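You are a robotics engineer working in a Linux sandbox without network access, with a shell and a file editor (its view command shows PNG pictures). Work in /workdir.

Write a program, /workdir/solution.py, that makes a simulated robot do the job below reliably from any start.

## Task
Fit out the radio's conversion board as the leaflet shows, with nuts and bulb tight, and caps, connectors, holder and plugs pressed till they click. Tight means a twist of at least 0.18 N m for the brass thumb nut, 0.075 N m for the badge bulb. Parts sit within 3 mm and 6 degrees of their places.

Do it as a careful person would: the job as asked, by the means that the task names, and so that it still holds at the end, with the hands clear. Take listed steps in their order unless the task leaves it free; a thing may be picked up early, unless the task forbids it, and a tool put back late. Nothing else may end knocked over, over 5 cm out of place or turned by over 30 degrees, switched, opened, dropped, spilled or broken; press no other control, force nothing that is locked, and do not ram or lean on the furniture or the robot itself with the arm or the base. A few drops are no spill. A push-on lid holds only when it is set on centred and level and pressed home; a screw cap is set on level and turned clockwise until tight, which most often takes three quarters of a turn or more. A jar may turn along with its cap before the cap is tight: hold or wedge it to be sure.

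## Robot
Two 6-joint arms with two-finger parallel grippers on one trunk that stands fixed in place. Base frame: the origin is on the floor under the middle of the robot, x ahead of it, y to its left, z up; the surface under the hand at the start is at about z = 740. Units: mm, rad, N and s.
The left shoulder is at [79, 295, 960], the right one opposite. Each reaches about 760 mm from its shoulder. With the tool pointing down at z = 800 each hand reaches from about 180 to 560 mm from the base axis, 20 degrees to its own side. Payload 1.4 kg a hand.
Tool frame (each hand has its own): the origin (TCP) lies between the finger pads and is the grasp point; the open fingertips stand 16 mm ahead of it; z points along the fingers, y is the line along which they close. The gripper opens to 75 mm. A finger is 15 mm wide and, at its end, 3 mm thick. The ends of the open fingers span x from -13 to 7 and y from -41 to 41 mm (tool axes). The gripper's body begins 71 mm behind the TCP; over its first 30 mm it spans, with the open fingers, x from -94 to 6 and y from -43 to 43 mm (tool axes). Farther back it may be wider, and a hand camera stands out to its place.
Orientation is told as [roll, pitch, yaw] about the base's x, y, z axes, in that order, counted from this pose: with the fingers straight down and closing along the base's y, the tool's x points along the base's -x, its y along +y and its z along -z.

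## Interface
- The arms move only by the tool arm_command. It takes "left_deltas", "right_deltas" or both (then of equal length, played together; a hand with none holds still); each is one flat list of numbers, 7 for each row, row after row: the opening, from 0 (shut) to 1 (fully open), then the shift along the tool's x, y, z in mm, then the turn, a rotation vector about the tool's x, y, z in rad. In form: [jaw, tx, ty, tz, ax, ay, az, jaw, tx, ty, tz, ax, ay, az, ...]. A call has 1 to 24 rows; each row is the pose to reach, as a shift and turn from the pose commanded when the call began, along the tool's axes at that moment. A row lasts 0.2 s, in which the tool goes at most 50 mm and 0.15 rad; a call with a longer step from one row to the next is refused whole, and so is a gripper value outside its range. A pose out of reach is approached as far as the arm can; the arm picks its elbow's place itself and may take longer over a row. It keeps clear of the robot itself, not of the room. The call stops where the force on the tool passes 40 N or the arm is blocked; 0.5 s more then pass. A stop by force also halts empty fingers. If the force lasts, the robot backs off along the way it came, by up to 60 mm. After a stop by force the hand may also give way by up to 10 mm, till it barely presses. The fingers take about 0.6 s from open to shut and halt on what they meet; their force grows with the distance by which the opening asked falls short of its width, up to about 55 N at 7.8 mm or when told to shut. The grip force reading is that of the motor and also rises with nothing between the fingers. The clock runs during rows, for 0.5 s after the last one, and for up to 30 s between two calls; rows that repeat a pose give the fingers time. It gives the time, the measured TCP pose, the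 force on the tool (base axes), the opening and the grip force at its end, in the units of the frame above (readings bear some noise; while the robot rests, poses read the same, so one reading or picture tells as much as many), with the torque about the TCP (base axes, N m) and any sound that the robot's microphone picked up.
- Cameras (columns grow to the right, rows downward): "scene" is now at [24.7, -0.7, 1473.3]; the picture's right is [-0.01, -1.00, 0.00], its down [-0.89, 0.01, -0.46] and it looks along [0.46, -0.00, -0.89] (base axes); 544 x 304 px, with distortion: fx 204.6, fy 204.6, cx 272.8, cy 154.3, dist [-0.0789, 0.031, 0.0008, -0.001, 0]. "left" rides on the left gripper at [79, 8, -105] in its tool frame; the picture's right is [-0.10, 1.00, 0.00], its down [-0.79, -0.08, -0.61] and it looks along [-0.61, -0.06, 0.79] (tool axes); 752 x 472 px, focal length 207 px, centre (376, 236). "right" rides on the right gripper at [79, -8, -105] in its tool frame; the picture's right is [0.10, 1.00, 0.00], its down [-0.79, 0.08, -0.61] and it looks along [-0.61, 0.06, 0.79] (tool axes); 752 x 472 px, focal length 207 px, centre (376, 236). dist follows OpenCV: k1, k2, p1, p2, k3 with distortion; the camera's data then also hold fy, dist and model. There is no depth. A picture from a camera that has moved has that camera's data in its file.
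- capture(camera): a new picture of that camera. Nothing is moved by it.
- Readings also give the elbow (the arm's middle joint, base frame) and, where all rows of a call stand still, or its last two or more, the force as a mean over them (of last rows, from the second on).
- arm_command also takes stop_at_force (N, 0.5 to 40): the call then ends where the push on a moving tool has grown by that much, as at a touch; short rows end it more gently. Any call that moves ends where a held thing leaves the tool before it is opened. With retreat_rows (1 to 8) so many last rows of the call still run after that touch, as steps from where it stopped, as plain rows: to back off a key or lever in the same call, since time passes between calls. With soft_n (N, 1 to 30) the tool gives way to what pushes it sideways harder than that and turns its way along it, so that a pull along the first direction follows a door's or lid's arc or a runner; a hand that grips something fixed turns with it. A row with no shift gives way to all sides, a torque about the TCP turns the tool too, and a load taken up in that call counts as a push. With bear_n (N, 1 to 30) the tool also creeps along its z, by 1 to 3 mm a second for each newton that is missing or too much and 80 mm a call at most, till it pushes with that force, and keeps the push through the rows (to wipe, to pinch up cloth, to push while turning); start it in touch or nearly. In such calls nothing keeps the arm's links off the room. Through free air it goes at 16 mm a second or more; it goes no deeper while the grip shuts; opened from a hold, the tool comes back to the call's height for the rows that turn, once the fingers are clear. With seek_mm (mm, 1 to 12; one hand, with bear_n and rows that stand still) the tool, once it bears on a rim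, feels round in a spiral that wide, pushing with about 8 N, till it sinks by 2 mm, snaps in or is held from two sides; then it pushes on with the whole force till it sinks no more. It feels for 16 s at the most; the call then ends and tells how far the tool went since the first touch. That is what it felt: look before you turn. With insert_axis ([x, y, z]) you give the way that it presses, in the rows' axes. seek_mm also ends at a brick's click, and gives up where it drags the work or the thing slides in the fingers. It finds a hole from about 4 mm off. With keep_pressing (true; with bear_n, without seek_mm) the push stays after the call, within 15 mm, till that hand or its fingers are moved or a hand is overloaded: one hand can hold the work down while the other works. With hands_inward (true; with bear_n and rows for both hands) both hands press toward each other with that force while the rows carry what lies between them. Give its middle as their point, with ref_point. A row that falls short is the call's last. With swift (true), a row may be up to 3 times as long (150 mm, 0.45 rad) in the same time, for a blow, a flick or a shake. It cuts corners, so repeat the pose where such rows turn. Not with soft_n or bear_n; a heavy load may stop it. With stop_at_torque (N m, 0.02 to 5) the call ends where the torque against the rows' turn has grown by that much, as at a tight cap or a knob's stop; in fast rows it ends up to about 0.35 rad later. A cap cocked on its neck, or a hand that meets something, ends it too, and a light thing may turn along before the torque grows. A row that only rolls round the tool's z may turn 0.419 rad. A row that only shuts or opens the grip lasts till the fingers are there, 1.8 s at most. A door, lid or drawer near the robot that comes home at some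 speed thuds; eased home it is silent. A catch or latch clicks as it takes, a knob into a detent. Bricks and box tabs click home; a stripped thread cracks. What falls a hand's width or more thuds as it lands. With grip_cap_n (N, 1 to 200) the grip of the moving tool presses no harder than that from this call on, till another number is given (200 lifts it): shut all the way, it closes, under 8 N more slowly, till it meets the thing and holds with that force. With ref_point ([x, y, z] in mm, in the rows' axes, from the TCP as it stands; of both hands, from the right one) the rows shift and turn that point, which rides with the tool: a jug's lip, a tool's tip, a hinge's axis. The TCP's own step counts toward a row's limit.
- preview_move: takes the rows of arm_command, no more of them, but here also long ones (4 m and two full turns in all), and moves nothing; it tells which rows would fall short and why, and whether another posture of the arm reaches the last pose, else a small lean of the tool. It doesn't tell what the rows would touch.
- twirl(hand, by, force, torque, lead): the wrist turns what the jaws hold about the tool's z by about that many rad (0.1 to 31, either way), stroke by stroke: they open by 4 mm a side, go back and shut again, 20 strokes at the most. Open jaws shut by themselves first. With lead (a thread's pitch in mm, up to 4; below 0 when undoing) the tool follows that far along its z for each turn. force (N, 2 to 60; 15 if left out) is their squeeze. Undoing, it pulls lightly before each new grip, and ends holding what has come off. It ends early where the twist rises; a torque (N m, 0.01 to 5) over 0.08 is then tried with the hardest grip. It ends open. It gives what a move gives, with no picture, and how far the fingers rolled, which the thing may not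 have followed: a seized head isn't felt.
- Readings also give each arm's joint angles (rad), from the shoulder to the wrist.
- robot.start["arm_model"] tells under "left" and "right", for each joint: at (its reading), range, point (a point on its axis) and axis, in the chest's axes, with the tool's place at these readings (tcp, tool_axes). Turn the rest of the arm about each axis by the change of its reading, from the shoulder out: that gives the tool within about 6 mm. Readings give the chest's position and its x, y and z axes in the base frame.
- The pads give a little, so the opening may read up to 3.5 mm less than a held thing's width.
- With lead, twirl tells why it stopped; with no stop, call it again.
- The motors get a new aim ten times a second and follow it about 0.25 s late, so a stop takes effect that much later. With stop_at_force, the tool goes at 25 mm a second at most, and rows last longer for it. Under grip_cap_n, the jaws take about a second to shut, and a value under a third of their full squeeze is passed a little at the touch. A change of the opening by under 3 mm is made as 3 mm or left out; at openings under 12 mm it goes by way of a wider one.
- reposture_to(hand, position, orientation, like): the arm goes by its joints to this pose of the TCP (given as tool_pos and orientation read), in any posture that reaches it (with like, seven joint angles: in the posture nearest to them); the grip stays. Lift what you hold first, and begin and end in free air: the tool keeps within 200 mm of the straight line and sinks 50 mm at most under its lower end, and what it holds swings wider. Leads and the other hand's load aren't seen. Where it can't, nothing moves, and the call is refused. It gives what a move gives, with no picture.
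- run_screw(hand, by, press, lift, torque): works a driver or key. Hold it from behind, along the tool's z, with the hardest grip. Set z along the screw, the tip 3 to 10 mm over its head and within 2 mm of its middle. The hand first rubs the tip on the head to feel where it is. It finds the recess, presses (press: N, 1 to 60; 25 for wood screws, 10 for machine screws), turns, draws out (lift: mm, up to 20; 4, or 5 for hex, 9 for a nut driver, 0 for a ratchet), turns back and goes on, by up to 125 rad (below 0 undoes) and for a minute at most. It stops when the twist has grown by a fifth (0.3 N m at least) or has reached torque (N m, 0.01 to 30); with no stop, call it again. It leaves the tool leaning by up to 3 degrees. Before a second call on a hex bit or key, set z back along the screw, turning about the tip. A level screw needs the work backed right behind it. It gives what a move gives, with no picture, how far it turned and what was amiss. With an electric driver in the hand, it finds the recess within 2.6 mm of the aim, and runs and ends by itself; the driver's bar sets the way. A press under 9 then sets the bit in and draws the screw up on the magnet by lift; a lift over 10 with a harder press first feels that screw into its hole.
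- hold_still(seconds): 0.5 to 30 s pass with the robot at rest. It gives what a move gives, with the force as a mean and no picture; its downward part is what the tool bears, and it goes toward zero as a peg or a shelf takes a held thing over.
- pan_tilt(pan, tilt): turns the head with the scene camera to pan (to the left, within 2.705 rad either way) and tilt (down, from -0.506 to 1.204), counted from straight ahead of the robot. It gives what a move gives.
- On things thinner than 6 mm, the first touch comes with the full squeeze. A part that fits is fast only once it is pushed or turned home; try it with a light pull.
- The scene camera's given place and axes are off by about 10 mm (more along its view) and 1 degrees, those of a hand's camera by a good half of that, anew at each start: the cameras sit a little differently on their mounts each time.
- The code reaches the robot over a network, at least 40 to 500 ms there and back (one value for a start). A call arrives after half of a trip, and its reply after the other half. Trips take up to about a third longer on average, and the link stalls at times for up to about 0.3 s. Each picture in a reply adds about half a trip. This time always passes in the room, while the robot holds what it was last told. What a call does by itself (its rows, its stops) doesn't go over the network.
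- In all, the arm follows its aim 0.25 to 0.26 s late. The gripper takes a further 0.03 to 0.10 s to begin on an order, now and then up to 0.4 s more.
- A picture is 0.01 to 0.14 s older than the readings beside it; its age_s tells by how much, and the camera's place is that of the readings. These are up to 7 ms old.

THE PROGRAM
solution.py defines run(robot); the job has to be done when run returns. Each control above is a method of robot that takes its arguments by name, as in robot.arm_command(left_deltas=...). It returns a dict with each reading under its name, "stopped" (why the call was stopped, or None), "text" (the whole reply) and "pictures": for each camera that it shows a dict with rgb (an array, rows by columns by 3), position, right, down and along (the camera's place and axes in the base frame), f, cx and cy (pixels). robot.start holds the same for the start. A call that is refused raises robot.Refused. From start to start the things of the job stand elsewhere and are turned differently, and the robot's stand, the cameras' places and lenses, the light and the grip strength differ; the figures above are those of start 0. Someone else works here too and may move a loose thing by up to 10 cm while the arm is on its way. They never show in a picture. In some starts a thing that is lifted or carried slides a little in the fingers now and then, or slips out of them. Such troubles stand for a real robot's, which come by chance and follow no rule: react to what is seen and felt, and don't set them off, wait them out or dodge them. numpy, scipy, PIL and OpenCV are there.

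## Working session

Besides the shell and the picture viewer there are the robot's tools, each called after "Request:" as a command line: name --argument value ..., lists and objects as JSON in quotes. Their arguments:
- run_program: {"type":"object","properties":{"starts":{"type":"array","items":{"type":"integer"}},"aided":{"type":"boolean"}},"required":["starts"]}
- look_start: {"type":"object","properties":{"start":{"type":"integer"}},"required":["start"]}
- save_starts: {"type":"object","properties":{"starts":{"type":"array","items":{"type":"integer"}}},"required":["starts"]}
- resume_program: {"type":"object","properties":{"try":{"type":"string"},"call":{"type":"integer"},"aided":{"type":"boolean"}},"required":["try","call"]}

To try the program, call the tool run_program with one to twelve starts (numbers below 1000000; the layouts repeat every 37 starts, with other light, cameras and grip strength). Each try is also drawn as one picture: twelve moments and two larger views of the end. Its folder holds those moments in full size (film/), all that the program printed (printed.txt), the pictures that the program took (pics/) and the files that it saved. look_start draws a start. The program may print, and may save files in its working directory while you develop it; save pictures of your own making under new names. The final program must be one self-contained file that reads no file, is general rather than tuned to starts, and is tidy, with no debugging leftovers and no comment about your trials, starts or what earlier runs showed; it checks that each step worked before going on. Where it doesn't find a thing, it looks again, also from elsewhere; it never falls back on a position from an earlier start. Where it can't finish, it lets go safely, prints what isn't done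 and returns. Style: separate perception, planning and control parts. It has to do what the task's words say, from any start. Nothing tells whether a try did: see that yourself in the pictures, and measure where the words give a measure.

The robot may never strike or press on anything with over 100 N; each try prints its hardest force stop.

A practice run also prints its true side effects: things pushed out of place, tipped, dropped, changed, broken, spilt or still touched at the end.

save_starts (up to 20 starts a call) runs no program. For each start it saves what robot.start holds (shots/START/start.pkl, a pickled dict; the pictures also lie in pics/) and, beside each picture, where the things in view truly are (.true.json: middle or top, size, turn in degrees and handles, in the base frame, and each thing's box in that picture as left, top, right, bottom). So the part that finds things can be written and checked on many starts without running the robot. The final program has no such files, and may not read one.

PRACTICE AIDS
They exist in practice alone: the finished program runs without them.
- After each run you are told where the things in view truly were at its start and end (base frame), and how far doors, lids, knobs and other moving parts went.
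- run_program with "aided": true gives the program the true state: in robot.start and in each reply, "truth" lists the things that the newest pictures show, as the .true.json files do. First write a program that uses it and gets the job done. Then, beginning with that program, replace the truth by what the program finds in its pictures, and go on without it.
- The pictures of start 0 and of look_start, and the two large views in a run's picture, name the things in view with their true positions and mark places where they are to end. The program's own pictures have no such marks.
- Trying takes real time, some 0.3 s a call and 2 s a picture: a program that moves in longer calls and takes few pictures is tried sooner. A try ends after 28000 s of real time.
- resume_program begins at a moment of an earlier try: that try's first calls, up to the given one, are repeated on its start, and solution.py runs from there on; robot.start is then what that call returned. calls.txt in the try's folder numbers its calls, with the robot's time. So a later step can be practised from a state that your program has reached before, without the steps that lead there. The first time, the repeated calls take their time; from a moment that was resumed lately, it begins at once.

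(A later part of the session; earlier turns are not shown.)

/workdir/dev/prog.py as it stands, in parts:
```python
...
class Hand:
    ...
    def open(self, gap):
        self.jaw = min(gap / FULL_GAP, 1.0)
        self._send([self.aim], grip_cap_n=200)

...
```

```bash
cd /workdir && cat dev/harness.py && cat dev/go.sh dev/su.sh dev/ms.sh dev/lg.sh && ls runs | tail -15 && ls dev
```

```text
"""dev wrapper: logging, checkpoints"""
import sys,os,time,pickle,inspect
sys.path.insert(0,'/workdir/dev')
import prog,pk
from prog import *
np.set_printoptions(precision=2,suppress=True,linewidth=200)
LOG=open('log.txt','w',buffering=1)
def log(*a): print(*a,file=LOG)
class Rob:
    IS_ROBOT=1
    def __init__(s,robot,n=0): s.r=robot; s.n=n; s.start=robot.start; s.Refused=robot.Refused; s.last=robot.start; s.recs=[]
    def __getattr__(s,name):
        def f(**kw):
            who=[fr.function for fr in inspect.stack(0)[1:11] if fr.function not in('_send','w','run','f','follow','trace','attempt','_listen','act')]
            try: r=getattr(s.r,name)(**kw)
            except s.Refused as e: s.n+=1; log(s.n,name,'REFUSED',e); raise
            s.n+=1; s.last=r; h='left' if 'left_deltas' in kw or kw.get('hand')=='left' else 'right'
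            if name in('arm_command','twirl'):
                extra=[l for l in r['text'].split('\n') if not l.startswith(('left_','right_','chest','head','clock','left joints','right joints'))]
                log(s.n,f"{r['clock']:.0f}s",h[0],'<'.join(who[:3]),len(kw.get(h+'_deltas',[]))//7,np.array(r[h+'_tool_pos']),'F',np.array(r.get(h+'_mean force',r[h+'_force'])),'M',np.array(r[h+'_moment']),'gap',r[h+'_finger_gap'],r[h+'_grip_force'],*extra)
            else: log(s.n,name,kw,'<'.join(who[1:4]))
            if 'truth' in r: s.truth=r['truth']
            return r
        return f
def wrap(cls,name,after):
    g=getattr(cls,name)
    def w(*a,**k):
        r=g(*a,**k); after(r,*a,**k); return r
    setattr(cls,name,w)
D=np.array([1,1,1,1/DEG,1/DEG,1/DEG])
_ms=Scene.measure
def measure(sc,v,t,*a,**k):
    f,ad=_ms(sc,v,t,*a,**k); fs=[fr.function for fr in inspect.stack(0)[1:4]]
    if not f or 'survey' in fs[:2] or '_settle' in fs or fs[1]=='track_around': return f,ad
    log('      fit',t.kind.name,f.count,f'{f.share:.2f} {f.surprise:.0f}',(f.move*D).round(1))
    def adopt():
        if fs[0]=='track_held' and a and a[0][2]: log('      SLID'); STAT.append('~')
        return ad()
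    return f,adopt
Scene.measure=measure
def _look(v,h):
    v.n=h.robot.n; h.robot.view=v
    os.makedirs('st',exist_ok=True)
    pickle.dump(dict(cam=v.camera,arm=h.arm.name,tool=h.arm.pose,gap=h.arm.gap,things=[(t.kind.name,t.pose,isinstance(t.parent,Arm)) for t in h.scene.things],f=v.f,c=v.centre),open(f'st/{v.n}.pkl','wb'))
    cv2.imwrite(f'st/{v.n}.jpg',(np.exp(v.log)-20).clip(0,255).astype('u1')[...,::-1],[cv2.IMWRITE_JPEG_QUALITY,97,cv2.IMWRITE_JPEG_SAMPLING_FACTOR,cv2.IMWRITE_JPEG_SAMPLING_FACTOR_444])
wrap(Hand,'look',_look)
def desc(T): return f'yaw {np.arctan2(-T[0,1],T[1,1])/DEG:.0f} tilt {tilt_of(T)/DEG:.0f}'
def _leg(l,j,f,t,*a,**k):
    if l.width is None: STAT.append('H'); return log('  LEG',t.kind.name,t.middle.round(),l.arm.name,desc(l.start@l.grasp),'askew',l.gap,'lean %.2f'%(l.start@l.grasp)[2,1],'axis',l.grasp[:3,1].round(2))
    log('  LEG',t.kind.name,t.middle.round(),l.arm.name,desc(l.start@l.grasp),'->',desc(l.end@l.grasp),'final lean %.2f'%l.lean[2,1] if l.lean is not None else l.end[:3,3].round(),'width',l.width)
wrap(Job,'plan',_leg)
wrap(Planner,'lead_in',lambda r,*a: r and (log('   LEAD IN'),STAT.append('^')))
def ck(job,rob): pk.save(job,f'ck{rob.n}.pkl'); log('CHECKPOINT',rob.n)
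def resume(robot,path):
    rob=Rob(robot,int(path.split('ck')[-1].split('.')[0])); return pk.load('/workdir/runs/'+path,rob),rob


CUR=[None]
def where(place,th): return untwist(inv(aligned(th.kind,place.pose,th.pose))@th.pose)*D
def _wh(r,h,*a,**k):
    p=CUR[0]
    if p is not None and h.held is not None and h.held.kind is p.kind and norm(h.held.pose[:3,3]-p.pose[:3,3])<45: log('      at',where(p,h.held).round(1))
wrap(Hand,'_send',_wh)
wrap(Fitter,'_sight',lambda r,f,h,p: log('      seen',where(p,h.held).round(1),'slid',(untwist(h.held.local@h.leg.grasp,h.held.local[:3,3])*D)[[0,2,4]].round(1),'sd',np.sqrt(np.linalg.eigvalsh(h.held.doubt(p.host,h.held.pose[:3,3])[:2,:2])).round(1),tru(f.robot,f.scene,h.held)))
KEY={'spacer':'spacer','amplifier':'amplifier','cap':'cap','terminal block':'terminal','power supply':'supply','clamp bar':'bar','thumb nut':'nut','plug':'plug','lever connector':'lever','lamp holder':'holder','bulb':'bulb'}
def tru(rob,sc,th):
    T=getattr(rob,'__dict__').get('truth')
    if not T: return ''
    T=T if isinstance(T,list) else T.get('things',[])
    for b in T:
        if b['name']=='conversion board': rob.tb=b
    b=rob.__dict__.get('tb'); c=[t for t in T if KEY[th.kind.name] in t['name']]
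    if not b or not c: return 'truth -'
    B=pose(rot('z',b['yaw']*DEG),(*b['centre'][:2],740)); mine=inv(sc.board.pose)@th.pose; W=B@mine; m=apply(W,th.kind.middle)
    t=min(c,key=lambda t:norm(t['centre']-m)); dy=(t['yaw']-np.arctan2(W[1,0],W[0,0])/DEG+90)%180-90
    return f"TRUE-err {((t['centre']-m)@B[:3,:3]).round(1)} tilt {t['tilt']} ({np.arccos(min(W[2,2],1))/DEG:.0f})"+(f' dyaw {dy:.0f}' if th.kind.turns else '')
wrap(RimSearch,'missed',lambda r,s,at: (log('   MISSED',at,'next',s.aim),STAT.append('m')))
wrap(Job,'confirm',lambda r,j,p: log('   RESTS',where(p,p.part),tru(j.fitter.robot,j.scene,p.part)))
wrap(Planner,'stroke',lambda r,*a: log('  STROKE',r[0].name,len(r[1]),desc(a[2]@r[1][0])))
wrap(Fitter,'screw',lambda r,f,p,n: (log('   SCREWED',r,round(p.turns,2)),STAT.append(f'{p.turns:.2f}')))
wrap(Fitter,'press_home',lambda r,f,p,*a: (log('   POKED',r),STAT.append(f'poke{r:d}')))
wrap(Fitter,'lay',lambda *a: STAT.append('l'))
wrap(Fitter,'search',lambda *a: STAT.append('s'))
STAT=[]; SUM=open('sum.txt','w',buffering=1)
_att=Job.attempt
def attempt(job,action,*args):
    rob=job.fitter.robot; p=args[0] if args else None; CUR[0]=p; name=action.__name__+(f' {job.places.index(p)} {p.kind.name}' if p else ''); n0=rob.n; STAT.clear()
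    log('STEP',name)
    def act(*a):
        try: return action(*a)
        except Trouble as t: log('   TROUBLE',t); STAT.append(f'[{rob.n}: {str(t)[:70]}]'); raise
    try: return _att(job,act,*args)
    finally:
        print(name,n0,*STAT,file=SUM); ck(job,rob)
Job.attempt=attempt
def start(): return int(os.getcwd().split('start')[-1])
def do(job,which,first=True):
    try:
        if first: job.attempt(job.fitter.find_board); job.attempt(job.fitter.explore); print('missing',[k.name for k in job.scene.missing()],file=SUM)
        if first=='g':
            with suppress(Trouble): job.attempt(job.gather)
        dep={4:[0,1,2,3],5:[4],6:[4],7:[4],8:[4],9:[4],10:[4],12:[11],13:[12],14:[12],15:[4,11],19:[18]}; bad=set()
        for action,*p in job.steps():
            if not p: continue
            p=p[0]; i=job.places.index(p)
            if action==job.clear_cord:
                if 11 in which and 11 not in bad and not job.places[12].part:
                    with suppress(Trouble): job.attempt(action,p)
                continue
            if i in bad or bad&set(dep.get(i,[])): bad.add(i); continue
            if i in which and not (p.done and not p.kind.thread):
                try: job.attempt(action,p)
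                except Trouble as t: print('FAILED',i,t); print('FAILED',i,file=SUM); bad.add(i)
    except Trouble as t: print('stopped',t)
    for h in job.fitter.hands.values(): job.fitter.park(h)
    print('cpu',round(time.process_time()),'calls',job.fitter.robot.n,'left',[i for i,p in enumerate(job.places) if not p.done and i in which],file=SUM)
#!/bin/bash
# go.sh 'steps' [first]
cd /workdir && ./build.sh && printf "import sys; sys.path.insert(0,'/workdir/dev')\nfrom harness import *\ndef run(robot): do(Job(Rob(robot)), $1, ${2:-True})\n" > solution.py; cat solution.py | tail -1
#!/bin/bash
# su.sh RUN : summaries without the uneventful lines
for d in $(ls -d /workdir/runs/$1_* | sort -t t -k3 -n); do echo "== ${d##*_}: $(grep -v -E '^(find_board|explore|missing \[\]|(gather|fit [0-9]+ [a-z ]+) [0-9]+( (l|H|~|m|poke1)){0,3}$|(tighten|run_down) [0-9]+ [a-z ]+ [0-9]+ [0-9.]+$)' $d/sum.txt | sed -E 's/^fit //; s/move stopped: stopped in row [0-9]+ \([a-z]+ hand\)//g; s/the (power supply|terminal block|lever connector|cap|spacer|amplifier|plug|bulb|lamp holder|thumb nut|clamp bar) //g' | cut -c1-${2:-230} | tr '\n' ';')"; done
#!/bin/bash
# ms.sh RUN from to : legs, sightings, contacts
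awk -v a=$2 -v b=$3 '/^[0-9]+ /{n=$1; if($0!~/capture/) last=$0} n>=a&&n<=b { if(/LEG|TROUBLE|SLID|RESTS|POKED|STEP/) print n,$0; if(/seen/) seen=n" "$0; if(/   at /) at=$0; if(/MISSED|let_go/&&/MISSED|open</){ l=(/MISSED/)?last:prev; sub(/.*\] F/,"F",l); sub(/stops so.*/,"",l); print (/MISSED/?"MISS":"IN"),seen,"|",at,l } } /^[0-9]+ /{if($0!~/capture|open</) prev=$0}' $(ls -d /workdir/runs/$1* | awk "{print length,\$0}" | sort -n | head -1 | cut -d" " -f2)/log.txt | sed -E 's/ +/ /g; s/\[ /[/g; s/ sd \[[^]]*\]//' | cut -c1-${4:-210}
#!/bin/bash
# lg.sh RUN from to : compact log between two call numbers
awk -v a=$2 -v b=$3 '/^[0-9]+ /{n=$1} n>=a&&n<=b' $(ls -d /workdir/runs/$1* | awk "{print length,\$0}" | sort -n | head -1 | cut -d" " -f2)/log.txt | grep -v "^[0-9]* capture" | sed -E 's/array\(//; s/ +/ /g; s/<fit\b//; s/<set_in//; s/, +/ /g; s/ M \[[^]]*\]/ /;s/\[ /[/g' | cut -c1-${4:-150}
032_start4
032_start5
032_start7
032_start8
032_start9
033_start0
033_start1
033_start10
033_start11
033_start12
033_start13
033_start17
033_start3
033_start5
033_start8
__pycache__
ar.py
b1.pkl
b2.pkl
board0.pkl
c1.py
cal9.pkl
caps.pkl
dims.py
ed.py
ex0.pkl
ex1.pkl
ex14.pkl
ex15.pkl
ex17.pkl
ex2.pkl
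ex3.pkl
ex4.pkl
ex5.pkl
ex6.pkl
ex7.pkl
ex8.pkl
ex9.pkl
fing.pkl
go.sh
h1.py
h2.py
h3.py
h4.py
harness.py
held.pkl
kin.py
lg.sh
lo.py
m1.py
m_030_start0.pkl
m_030_start1.pkl
m_030_start2.pkl
m_030_start3.pkl
m_030_start4.pkl
m_030_start5.pkl
mp.py
ms.sh
obs0.pkl
p1.py
p2.py
p3.py
p4.py
p5.py
p6.py
p7.py
pk.py
prog.py
q1.py
q2.py
q3.py
q4.py
sc0.pkl
sc1.pkl
sc12.pkl
sc14.pkl
sc17.pkl
sc18.pkl
sc3.pkl
sc4.pkl
sc6.pkl
sc9.pkl
sd.py
self.pkl
su.sh
sv.py
sw.py
sx.py
sy.py
sz.py
t1.py
t10.py
t11.py
t12.py
t13.py
t14.py
t15.py
t2.py
t3.py
t4.py
t5.py
t6.py
t7.py
t8.py
t9.py
u1.py
u2.py
u3.py
u4.py
u5.py
vis.py
vw.py
w1.py
w10.py
w11.py
w12.py
w13.py
w14.py
w15.py
w16.py
w17.py
w2.py
w3.py
w4.py
w5.py
w6.py
w7.py
w8.py
w9.py
x1.py
x2.py
x3.py
x4.py
x5.py
y1.py
y2.py
z1.py
z2.py
z3.py
z4.py
```

```bash
cd /workdir && dev/su.sh 033 170; cat dev/ed.py; cat dev/z1.py | head -30; cat dev/y1.py; cat dev/y2.py
```

```text
== start0: missing ['thumb nut'];4 amplifier 150 [158: : the held thing left the t] s m m m m m m;5 cap 233 [245: is not held right] l;8 cap 382 s [388: is not where it was] s l [418: is not where it was] H l H l H l H l H l H l [541: cannot be turned the right way] H l H l H l H l H l H l [658: cannot b;FAILED 8;11 power supply 1162 ^;clear_cord 15 plug 1183 s;19 bulb 1583 l ~ [1630: is not in its place] s [1639: is not where it was] l m;cpu 265 calls 1743 left [8];
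== start1: missing ['thumb nut'];7 cap 249 [253: is not where it was] H l l l;9 terminal block 392 l l [431: is not where it was] H l l;10 terminal block 512 s [522: is not where it was] s;11 power supply 555 l ^;clear_cord 15 plug 596 s;19 bulb 1111 s l ~;cpu 123 calls 1209 left [];
== start3: missing ['lever connector'];4 amplifier 170 m m m m m;6 cap 249 l [276: the fingers do not get down round the cap] l;7 cap 321 l [349: the fingers do not get down round the cap] l m m m m m m m;8 cap 436 [446: the fingers do not get down round the cap] l;clear_cord 15 plug 638 s H [649: is not held right] l s;15 plug 944 [953: the fingers do not get down round the plug];cpu 132 calls 1169 left [];
== start5: 1 spacer 51 [54: is not where it was] m;3 spacer 109 s;6 cap 209 l m m m m m m m m [288: does not go in] l H l l l m;8 cap 443 m m m m m m m m [497: does not go in] l m m m m m m m m [560: does not go in] l m m m m m m m [635: is not in its place] s l m m m m m m m m [717: does not go i;FAILED 8;11 power supply 1111 H l s m m ~;clear_cord 15 plug 1166 s H [1170: is not where it was] s H [1176: is not where it was] [1208: no plug is to be found] s;15 plug 1534 [1536: is not where it was] s H [1543: is not where it was] s H [1551: is not where it was] s [1560: is out of reach] [1595: no plug is to be found] [1628: n;FAILED 15;17 lever connector 1713 poke0 [1778: : the force on the tool pas] poke0 poke0 [1816: does not click] poke1;18 lamp holder 1857 H [1866: : the held thing left the t] s H l ~;19 bulb 1910 l [1928: is not where it was] s;cpu 276 calls 1994 left [8, 15];
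== start8: 6 cap 204 l [227: is not where it was] l;11 power supply 437 H l ^;clear_cord 15 plug 475 s;13 thumb nut 507 m m ~ m;16 lever connector 876 [881: : the force on the tool pas] [892: the fingers do not get down round the lever connector];tighten 19 bulb 1036 [1046: is not between the fingers] [1058: is not between the fingers] [1068: is not between the fingers] [1078: is not between the fingers] [1087: is;FAILED 19;cpu 101 calls 1118 left [19];
== start10: missing ['amplifier', 'thumb nut'];3 spacer 117 m m [158: is not in its place] s;4 amplifier 183 s H l;6 cap 281 H l l [328: is not where it was] l;8 cap 420 s;11 power supply 543 ^;clear_cord 15 plug 565 s;cpu 110 calls 1047 left [];
== start11: 8 cap 327 [335: is out of reach] [343: is out of reach] [351: is out of reach] [359: is out of reach] [367: is out of reach] [375: is out of reach] [383: is out of reach];FAILED 8;10 terminal block 442 [445: is not where it was] s l l;11 power supply 507 H l s;clear_cord 15 plug 544 s;15 plug 834 l s l l;16 lever connector 913 H l H [932: is not where it was];cpu 128 calls 1117 left [8];
== start12: missing ['amplifier', 'thumb nut'];4 amplifier 118 s m m m m m m m;9 terminal block 392 H [398: no free path] H l [438: : the held thing left the t] l l [477: is not where it was] s;10 terminal block 512 s;11 power supply 543 s;clear_cord 15 plug 570 s;13 thumb nut 601 [603: is out of reach] [607: is out of reach] m m;14 thumb nut 700 [702: is out of reach] [706: is out of reach] [710: is out of reach] [714: is out of reach] [718: is out of reach] [722: is out of reach] [726: is out of;FAILED 14;15 plug 781 [790: the fingers do not get down round the plug] l s l s l;16 lever connector 876 m ~ m m m m m m m [1074: does not go in] l;cpu 180 calls 1276 left [14];
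== start13: 0 spacer 31 ~ [61: is not in its place] ~;3 spacer 138 s ~;11 power supply 506 ^ ~;clear_cord 15 plug 528 s;13 thumb nut 553 [555: is not where it was] ~;14 thumb nut 654 s [675: : the held thing left the to] [680: is not where it was] [710: no thumb nut is to be found] [741: no thumb nut is to be found] [771: no thumb nut;FAILED 14;16 lever connector 942 m poke0 poke0 [1033: does not click] m ~ poke0 poke0 [1125: is not in its place] m m m m m m m m [1235: does not go in] l m m m m m m m m [1356: do;FAILED 16;cpu 210 calls 2024 left [14, 16];
== start17: missing ['stand', 'spacer'];0 spacer 35 [39: is not where it was];2 spacer 84 [87: is not where it was];3 spacer 112 s;4 amplifier 149 [152: is not where it was] s l [179: is not where it was] s [193: is not where it was] s [208: : the held thing left the t] s l [232: is not where it was];5 cap 281 [283: is not where it was] [288: is not where it was] [299: is not where it was];6 cap 330 l [354: is not where it was] [362: is not where it was] l l;7 cap 433 [437: is not where it was] m m m m m m m m [508: does not go in] l [530: : the held thing left the t] [535: is not where it was] H l l [585: is not where it was;8 cap 632 s l;9 terminal block 695 l [725: is not where it was] [734: is not where it was] l [759: is not where it was];11 power supply 818 l ^;clear_cord 15 plug 857 s;14 thumb nut 992 [995: is not where it was] ~;15 plug 1196 l l [1253: : the arm was blocked; the c] l;16 lever connector 1290 [1299: the fingers do not get down round the lever connector];18 lamp holder 1351 [1354: is not where it was] l [1405: is not in its place] s [1432: is not where it was] [1436: is not where it was] s [1462: is not where it was] [149;FAILED 18;cpu 336 calls 1576 left [18, 19];
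import glob
def sub(f,*pairs):
    g=glob.glob(f'/workdir/src/{f}*.py') if '/' not in f else []
    f=g[0] if g else '/workdir/'+f.removeprefix('/workdir/'); s=open(f).read()
    for a,b in pairs:
        assert s.count(a)>=1,(f,a); s=s.replace(a,b)
    open(f,'w').write(s)
from prog import *
import pk,sys
np.set_printoptions(precision=2,suppress=True,linewidth=200)
class R: IS_ROBOT=1
job=pk.load('/workdir/runs/033_start0/ck1162.pkl',R())
sc,pl=job.scene,job.planner; pl.setbacks.clear()
t=sc.loose(CAP)[0]; print(t.pose)
kind,grasps=t.kind,grasps_of(t.kind)
starts=spins(kind,squared(t)); print(starts.shape, squared(t))
pick,start=pl._holds(t,starts[:,None]@grasps.tool,0,PICK_PLAY,30,0.1)
ang=np.round(np.arctan2(grasps.tool[:,0,2],grasps.tool[:,2,2])/DEG)
print(len(ang),sorted(set(ang[np.isfinite(pick).any(0)])))
rests,axes,settles,risk=pl._layings(kind); print(rests,axes[:rests])
spots,stop=pl._stopovers(t,axes); print(spots.shape,stop.shape)
for k in range(len(axes)): print(k,sorted(set(ang[np.isfinite(stop[:,:,k]).any((0,1,2))].astype(int).tolist())))
import sys,time
from prog import *
import pk
def desc(T): return f'{np.arctan2(-T[0,1],T[1,1])/DEG:.0f}/{tilt_of(T)/DEG:.0f}'
def why(pl,th,p):
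    k=th.kind; G=grasps_of(k); o=[]
    for nm,P,play,lift in(('pick',spins(k,squared(th)),PICK_PLAY,30),('put',spins(k,p.pose),RELEASE_PLAY,k.entry+k.approach)):
        c=pl._holds(th,P,0,play,lift,0)[0].min()
        if np.isfinite(c): o.append(nm+' ok'); continue
        T=(P[:,None]@G.tool); W=np.broadcast_to(G.width,T.shape[:2]); m=(abs(T[...,2,1])<.2)&(abs(tilt_of(T))<80*DEG); T=T[m]; W=W[m]
        room=np.max([np.minimum(a.reach(T)[1],a.reach(shifted(T,lift*UP))[1]) for a in pl.arms],0)
        fl=np.array([lowest(t,gripper_balls(w+play)) for t,w in zip(T,W)])-TABLE
        cl=np.array([min(pl.clearance(t[None],gripper_balls(w+q),[th])[0] for q in(0,play)) if r>0 and f>0 else -99 for t,w,r,f in zip(T,W,room,fl)])
        j=cl.argmax(); who=''
        if cl[j]>-99: who=min((t for t in pl.scene.things if t is not th),key=lambda t:pl.clearance(T[j][None],gripper_balls(W[j]+play),[x for x in pl.scene.things if x is not t])[0]).kind.name
        o.append(f'{nm}: room {room[fl>1].max():.2f} clear {cl[j]:.1f} {who} {desc(T[j])} r{room[j]:.2f}')
    return o
def sim(n,verbose=False,dx=0):
    job=pk.load(f'/workdir/dev/ex{n}.pkl'); sc,pl=job.scene,job.planner; out=[]; pl.setbacks=[]
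    for i,p in enumerate(job.places):
        k=p.kind; L=sc.loose(k)
        if not L: out.append(f'{i}:{k.name[:5]}?'); th=sc.spare(k)
        else:
            th=job.choose(p); legs=[]
            try:
                for _ in range(5):
                    l=pl.next_leg(th,p.pose); legs.append(l); l.askew=l.width is None
                    if l.askew: l.width=l.gap-14; l.g0=l.start@l.grasp; l.grasp=inv(in_line(k,l.start,l.g0,k.grips[0].width if k is SUPPLY else 99))@l.g0; l.end=pl.resting_place(th,l)
                    if k is SUPPLY: out.append(f'PSU{th.middle[:2].round()}{desc(l.g0 if l.askew else l.start@l.grasp)}'+(f'lean{l.g0[2,1]:.2f}z{l.g0[2,3]-740:.0f}' if l.askew else '')+f'>{desc(l.end@l.grasp)}')
                    if verbose: print(i,k.name,th.middle.round(),l.arm.name,'askew %.0f'%(l.width+14) if l.askew else '',desc(l.start@l.grasp),desc(l.end@l.grasp),l.end[:3,3].round())
                    if l.lean is not None: break
                    sc.mat|=sc.footprint(th,10); th.put(settled(k,l.end),sc.AT_REST)
                ln=np.arcsin(l.lean[2,1])/DEG if l.lean is not None else 99
                if len(legs)>2 or legs[0].askew or abs(ln)>1: out.append(f'{i}:{k.name[:3]}x{len(legs)}'+f'H{legs[0].width+14:.0f}({desc(legs[0].start@legs[0].grasp)})'*legs[0].askew+f'L{ln:.0f}({desc(l.end@l.grasp)})'*int(abs(ln)>1))
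            except Trouble as t: out.append(f'\n   **{i}:{k.name[:5]}{th.middle[:2].round()} {t} **')
        if th.known: sc.mat|=sc.footprint(th,10)
        th.put(p.pose,np.full(6,.01),p.host); p.part=th
        try:
            if k.thread: a,s,w=pl.stroke(th,p.pose); out+=[f'{i}:stroke{len(s)}']*(len(s)<16)
            if k.clicks: pl.poke(th,p.pose)
        except Trouble as t: out.append(f'**{i}:{t}**')
    print(n,sc.board.pose[:2,3].round(),*out,flush=True)
if __name__=='__main__':
    for n in sys.argv[1:]:
        if n!='v': sim(int(n),'v' in sys.argv)
from y1 import *
for n in sys.argv[1:]:
    job=pk.load(f'/workdir/dev/ex{n}.pkl'); sc,pl=job.scene,job.planner; pl.setbacks=[]; B=sc.board.pose[:3,3]
    for t in sc.parts:
        if t.loose and t.kind is not STAND:
            d=min(norm((t.middle-shoulder(s))[:2]) for s in(1,-1))
            if d>640:
                try: l=pl.haul(t); T=l.start@l.grasp; r=f'{l.arm.name} {desc(T)} gap {l.gap:.0f} lean {T[2,1]:.2f} room {l.arm.reach(T)[1]:.2f} z {T[2,3]-740:.0f}'
                except Trouble as e: r=str(e)
                print(n,t.kind.name,t.middle.round(),round(d),r)
```

```bash
cd /workdir && cp -r src src_034a && dev/lg.sh 033_start13 38 82 170 | grep -v -E "^ at|glide<|trace<" | head -70; cat > /tmp/cs.py <<'E'
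import re,glob,collections
import numpy as np
S=collections.defaultdict(list)
for f in glob.glob('/workdir/runs/03[23]_*/log.txt'):
    L=open(f).read().split('\n')
    for i,l in enumerate(L):
        if 'RESTS' in l:
            m=re.match(r'\s+fit ([a-z ]+) (\d+) ([\d.]+) (\d+)',L[i-1])
            if m: S[m[1]].append((float(m[3]),int(m[2]),int(m[4]),f.split('/')[3][:3]+f.split('start')[1].split('/')[0]))
for k,v in S.items():
    v.sort(); print(k,len(v),np.percentile([x[0] for x in v],[10,50]),v[:5])
E
python3 /tmp/cs.py
```

```text
38 95s r settle<pick<fetch 4 [486.3 -195. 763.1] F [-1.4 -0.9 1.5]  gap 26.3 0.1
39 97s r close<pick<fetch 2 [487.4 -194.3 763. ] F [-0.1 -0.37 1.43]  gap 10.6 35.7
 fit spacer 42 0.36 0 [0.4 -0.7 -4.6 -0.1 0.2 -0. ]
 fit spacer 45 0.88 10 [0.1 2.9 1. -0.3 -1. -0. ]
 SLID
42 104s r travel<come_over 21 [470.1 -104.4 848.8] F [-4.2 -1.5 0.8]  gap 10.6 35.7
43 109s r travel<come_over 20 [480.1 92.5 857.7] F [1.5 1.7 1.3]  gap 10.6 35.3
 fit board 1199 0.88 22 [-0.5 -3. 1.4 0.2 -0.2 0. ]
 fit board 1197 0.88 5 [-0.5 -3.1 1.5 0.3 -0.2 0. ]
 fit spacer 42 0.71 2 [1.5 -0.2 9.7 0.3 0.6 0. ]
 fit board 1274 0.85 1 [-0.3 -0. -0.5 -0.1 0. -0.1]
 fit spacer 42 0.78 1 [1.2 -0.2 8.8 0.1 0.3 0. ]
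 seen [0.1 -1.3 42.7 0.4 0.2 0. ] slid [-2.7 6.2 -0.3] sd [0.2 0.5] TRUE-err [0.5 0.2 8.3] tilt 1 (0)
47 114s r glide 4 [479.1 90.3 812.9] F [-4.2 -5.2 0.9]  gap 10.6 35.6
 fit board 1310 0.86 1 [-0.3 0.6 -0.1 -0. -0. 0. ]
 fit spacer 42 0.78 1 [1.1 -0.1 7.9 -0. 0.3 -0. ]
 seen [0.3 -3.3 29.9 -0.1 0.1 -0. ] slid [-2.3 5.6 -0.4] sd [0.2 0.4] TRUE-err [0.6 -0.4 7.1] tilt 1 (0)
49 116s r settle 4 [478.5 91.5 812.3] F [-3.7 -6.5 1.2]  gap 10.6 35.3
50 118s r glide 4 [479.7 88.8 801.4] F [0.2 2. 0.8]  gap 10.6 35.4
51 120s r glide 5 [484.7 89.9 786.8] F [0.8 -0.4 0.5]  gap 10.4 35.4
 fit board 1445 0.84 11 [-1.8 2.3 -0.6 0. 0.2 0.3]
 fit spacer 41 1.00 1 [0.6 -0. 6.9 0.4 1.1 0. ]
 seen [8.8 -2.8 5.1 0.2 -2. 0. ] slid [-2. 5.1 -0.6] sd [0.2 0.3] TRUE-err [0.6 -0.4 6.9] tilt 1 (2)
53 122s r open<let_go 1 [481.1 89.7 782.1] F [-0.88 -1.58 0.36]  gap 18.5 0.0
 fit board 1395 0.84 8 [1.1 -0.8 1.2 0. -0.2 -0.2]
 fit spacer 40 0.08 2 [-1. 1. -0.2 0. -0.1 0. ]
56 129s r park<travel<observe 15 [493.7 -316. 918. ] F [5.9 1. 1. ]  gap 75.0 0.0
57 133s r park<travel<observe 15 [282.6 -474.9 999.8] F [3.6 -2.7 -0.2]  gap 75.0 0.0
58 136s l travel<observe<views_of 14 [512.9 131.7 805.7] F [-5. 2. 0.6]  gap 75.0 0.1
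 fit board 487 0.72 38 [0.9 2.8 1.6 0.4 1.1 0.8]
 fit board 487 0.72 33 [1. 2.8 1.6 0.4 1.1 0.9]
 fit spacer 61 0.08 6 [1.9 -1.5 1.5 -0.3 -0.2 0. ]
60 143s l travel<observe<views_of 22 [515.1 43. 818.1] F [0.2 -0.3 1.4]  gap 75.0 0.2
 fit board 1172 0.64 24 [-1.8 1.3 -2. -0.3 -0.1 -0.7]
 fit board 1172 0.64 13 [-1.8 1.4 -2. -0.3 -0.1 -0.8]
 fit spacer 55 0.48 31 [4.1 4.5 4.6 -0.4 0.3 -0.1]
 TROUBLE the spacer is not in its place
62 145s l open<recover<do 1 [514.9 43. 817.9] F [-0.17 0.55 1.83]  gap 75.0 0.0
 LEG spacer [339. -263. 747.] right yaw -90 tilt -25 -> yaw 163 tilt -25 final lean -0.00 width 12
64 151s l park<travel<pick 17 [266.2 484.5 999.5] F [2.2 2.2 1.1]  gap 75.0 0.1
65 154s r travel<pick<fetch 10 [352.7 -260.4 793.1] F [0.3 -0.4 0.6]  gap 26.3 0.2
 fit board 272 0.88 6 [3. -1.7 0.9 0.2 0.2 -0.3]
 fit spacer 47 1.00 1 [0.2 0. 1.2 -0.5 -0.4 -0. ]
 fit spacer 58 1.00 1 [-0.1 0.1 1.5 -0.5 -0.1 -0.2]
70 160s r settle<pick<fetch 4 [352.2 -261.9 761. ] F [-2.1 0.9 1.8]  gap 26.3 0.2
71 162s r close<pick<fetch 2 [352.6 -261.6 761.4] F [-0.39 -0.13 0.39]  gap 10.4 37.2
 fit spacer 62 0.58 24 [-0.2 2.6 10.7 -1.7 -0.9 -0. ]
 fit spacer 49 0.87 6 [-0. 2.4 1.9 -0.7 -0.1 -0. ]
 SLID
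74 169s r travel<come_over 21 [438.2 -177.9 858.6] F [-5.1 -1.2 -0.5]  gap 10.4 37.6
75 174s r travel<come_over 20 [476.7 93.3 856.5] F [-3.3 -5.6 -0.1]  gap 10.4 36.8
 fit board 1194 0.88 13 [0.2 -2.4 1. 0.1 -0.1 0.1]
 fit spacer 46 0.82 1 [1.3 -0.1 9.4 0.1 0.4 0. ]
 fit board 1287 0.83 5 [0.3 -1.3 -0.4 0. -0. 0.1]
 fit spacer 45 0.87 1 [1. -0.1 8.3 0.2 0.3 0. ]
 seen [-1.4 -0.3 40.9 0.4 0.3 0. ] slid [-0.8 5.2 -0.3] sd [0.2 0.4] TRUE-err [-0.1 -0.6 7.1] tilt 1 (1)
79 179s r glide 4 [476.9 90.8 812.1] F [-0.6 -0.4 1.1]  gap 10.4 37.3
 fit board 1303 0.86 1 [-0.3 -0.6 -0. -0. -0. 0. ]
 fit spacer 45 0.83 0 [0.9 -0. 7.6 0.2 0.4 -0. ]
 seen [-0.6 -3.1 30.9 -0.2 -0.1 -0. ] slid [-0.5 4.8 -0.4] sd [0.2 0.4] TRUE-err [0.1 -0.6 7.1] tilt 1 (0)
81 181s r settle 3 [477.7 91.1 810.8] F [-1.1 0.3 1.9]  gap 10.4 37.0
82 183s r glide 4 [478. 91.5 799.4] F [0.3 0.9 1.5]  gap 10.4 37.4
spacer 40 [0.67  0.795] [(0.58, 44, 1, '03313'), (0.62, 41, 0, '0335'), (0.64, 42, 3, '03317'), (0.67, 43, 0, '0330'), (0.67, 43, 0, '03317')]
amplifier 10 [0.678 0.73 ] [(0.57, 692, 5, '0333'), (0.69, 644, 2, '0330'), (0.69, 850, 2, '0331'), (0.7, 747, 2, '03312'), (0.72, 804, 0, '0335')]
cap 37 [0.59 0.73] [(0.39, 51, 1, '0335'), (0.57, 64, 1, '03312'), (0.57, 67, 1, '0331'), (0.59, 51, 2, '0338'), (0.59, 58, 3, '0333')]
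terminal block 20 [0.527 0.69 ] [(0.36, 106, 1, '03312'), (0.5, 91, 2, '0335'), (0.53, 108, 1, '0330'), (0.62, 125, 1, '0330'), (0.63, 118, 1, '0335')]
power supply 21 [0.57 0.64] [(0.45, 244, 9, '0329'), (0.57, 239, 2, '0325'), (0.57, 250, 3, '0335'), (0.58, 231, 12, '03312'), (0.6, 332, 4, '0324')]
clamp bar 21 [0.66 0.8 ] [(0.6, 179, 11, '0325'), (0.64, 133, 12, '0335'), (0.66, 137, 1, '0322'), (0.69, 133, 2, '0323'), (0.74, 134, 2, '0333')]
thumb nut 18 [0.722 0.825] [(0.6, 41, 1, '03312'), (0.68, 63, 1, '03311'), (0.74, 62, 1, '0333'), (0.76, 59, 1, '0335'), (0.78, 61, 1, '0335')]
plug 9 [0.504 0.58 ] [(0.48, 71, 1, '0331'), (0.51, 64, 2, '0333'), (0.53, 65, 1, '03313'), (0.55, 67, 1, '03312'), (0.58, 66, 3, '03317')]
lever connector 25 [0.68 0.79] [(0.55, 165, 18, '0335'), (0.62, 214, 7, '03313'), (0.66, 189, 1, '0331'), (0.71, 179, 0, '03317'), (0.72, 186, 29, '0333')]
lamp holder 9 [0.532 0.62 ] [(0.46, 78, 3, '0335'), (0.55, 52, 3, '03312'), (0.59, 74, 2, '0338'), (0.61, 72, 2, '03313'), (0.62, 74, 3, '03311')]
bulb 9 [0.628 0.74 ] [(0.5, 107, 3, '0338'), (0.66, 93, 2, '0331'), (0.69, 98, 2, '03312'), (0.71, 96, 5, '0330'), (0.74, 96, 3, '03311')]
```

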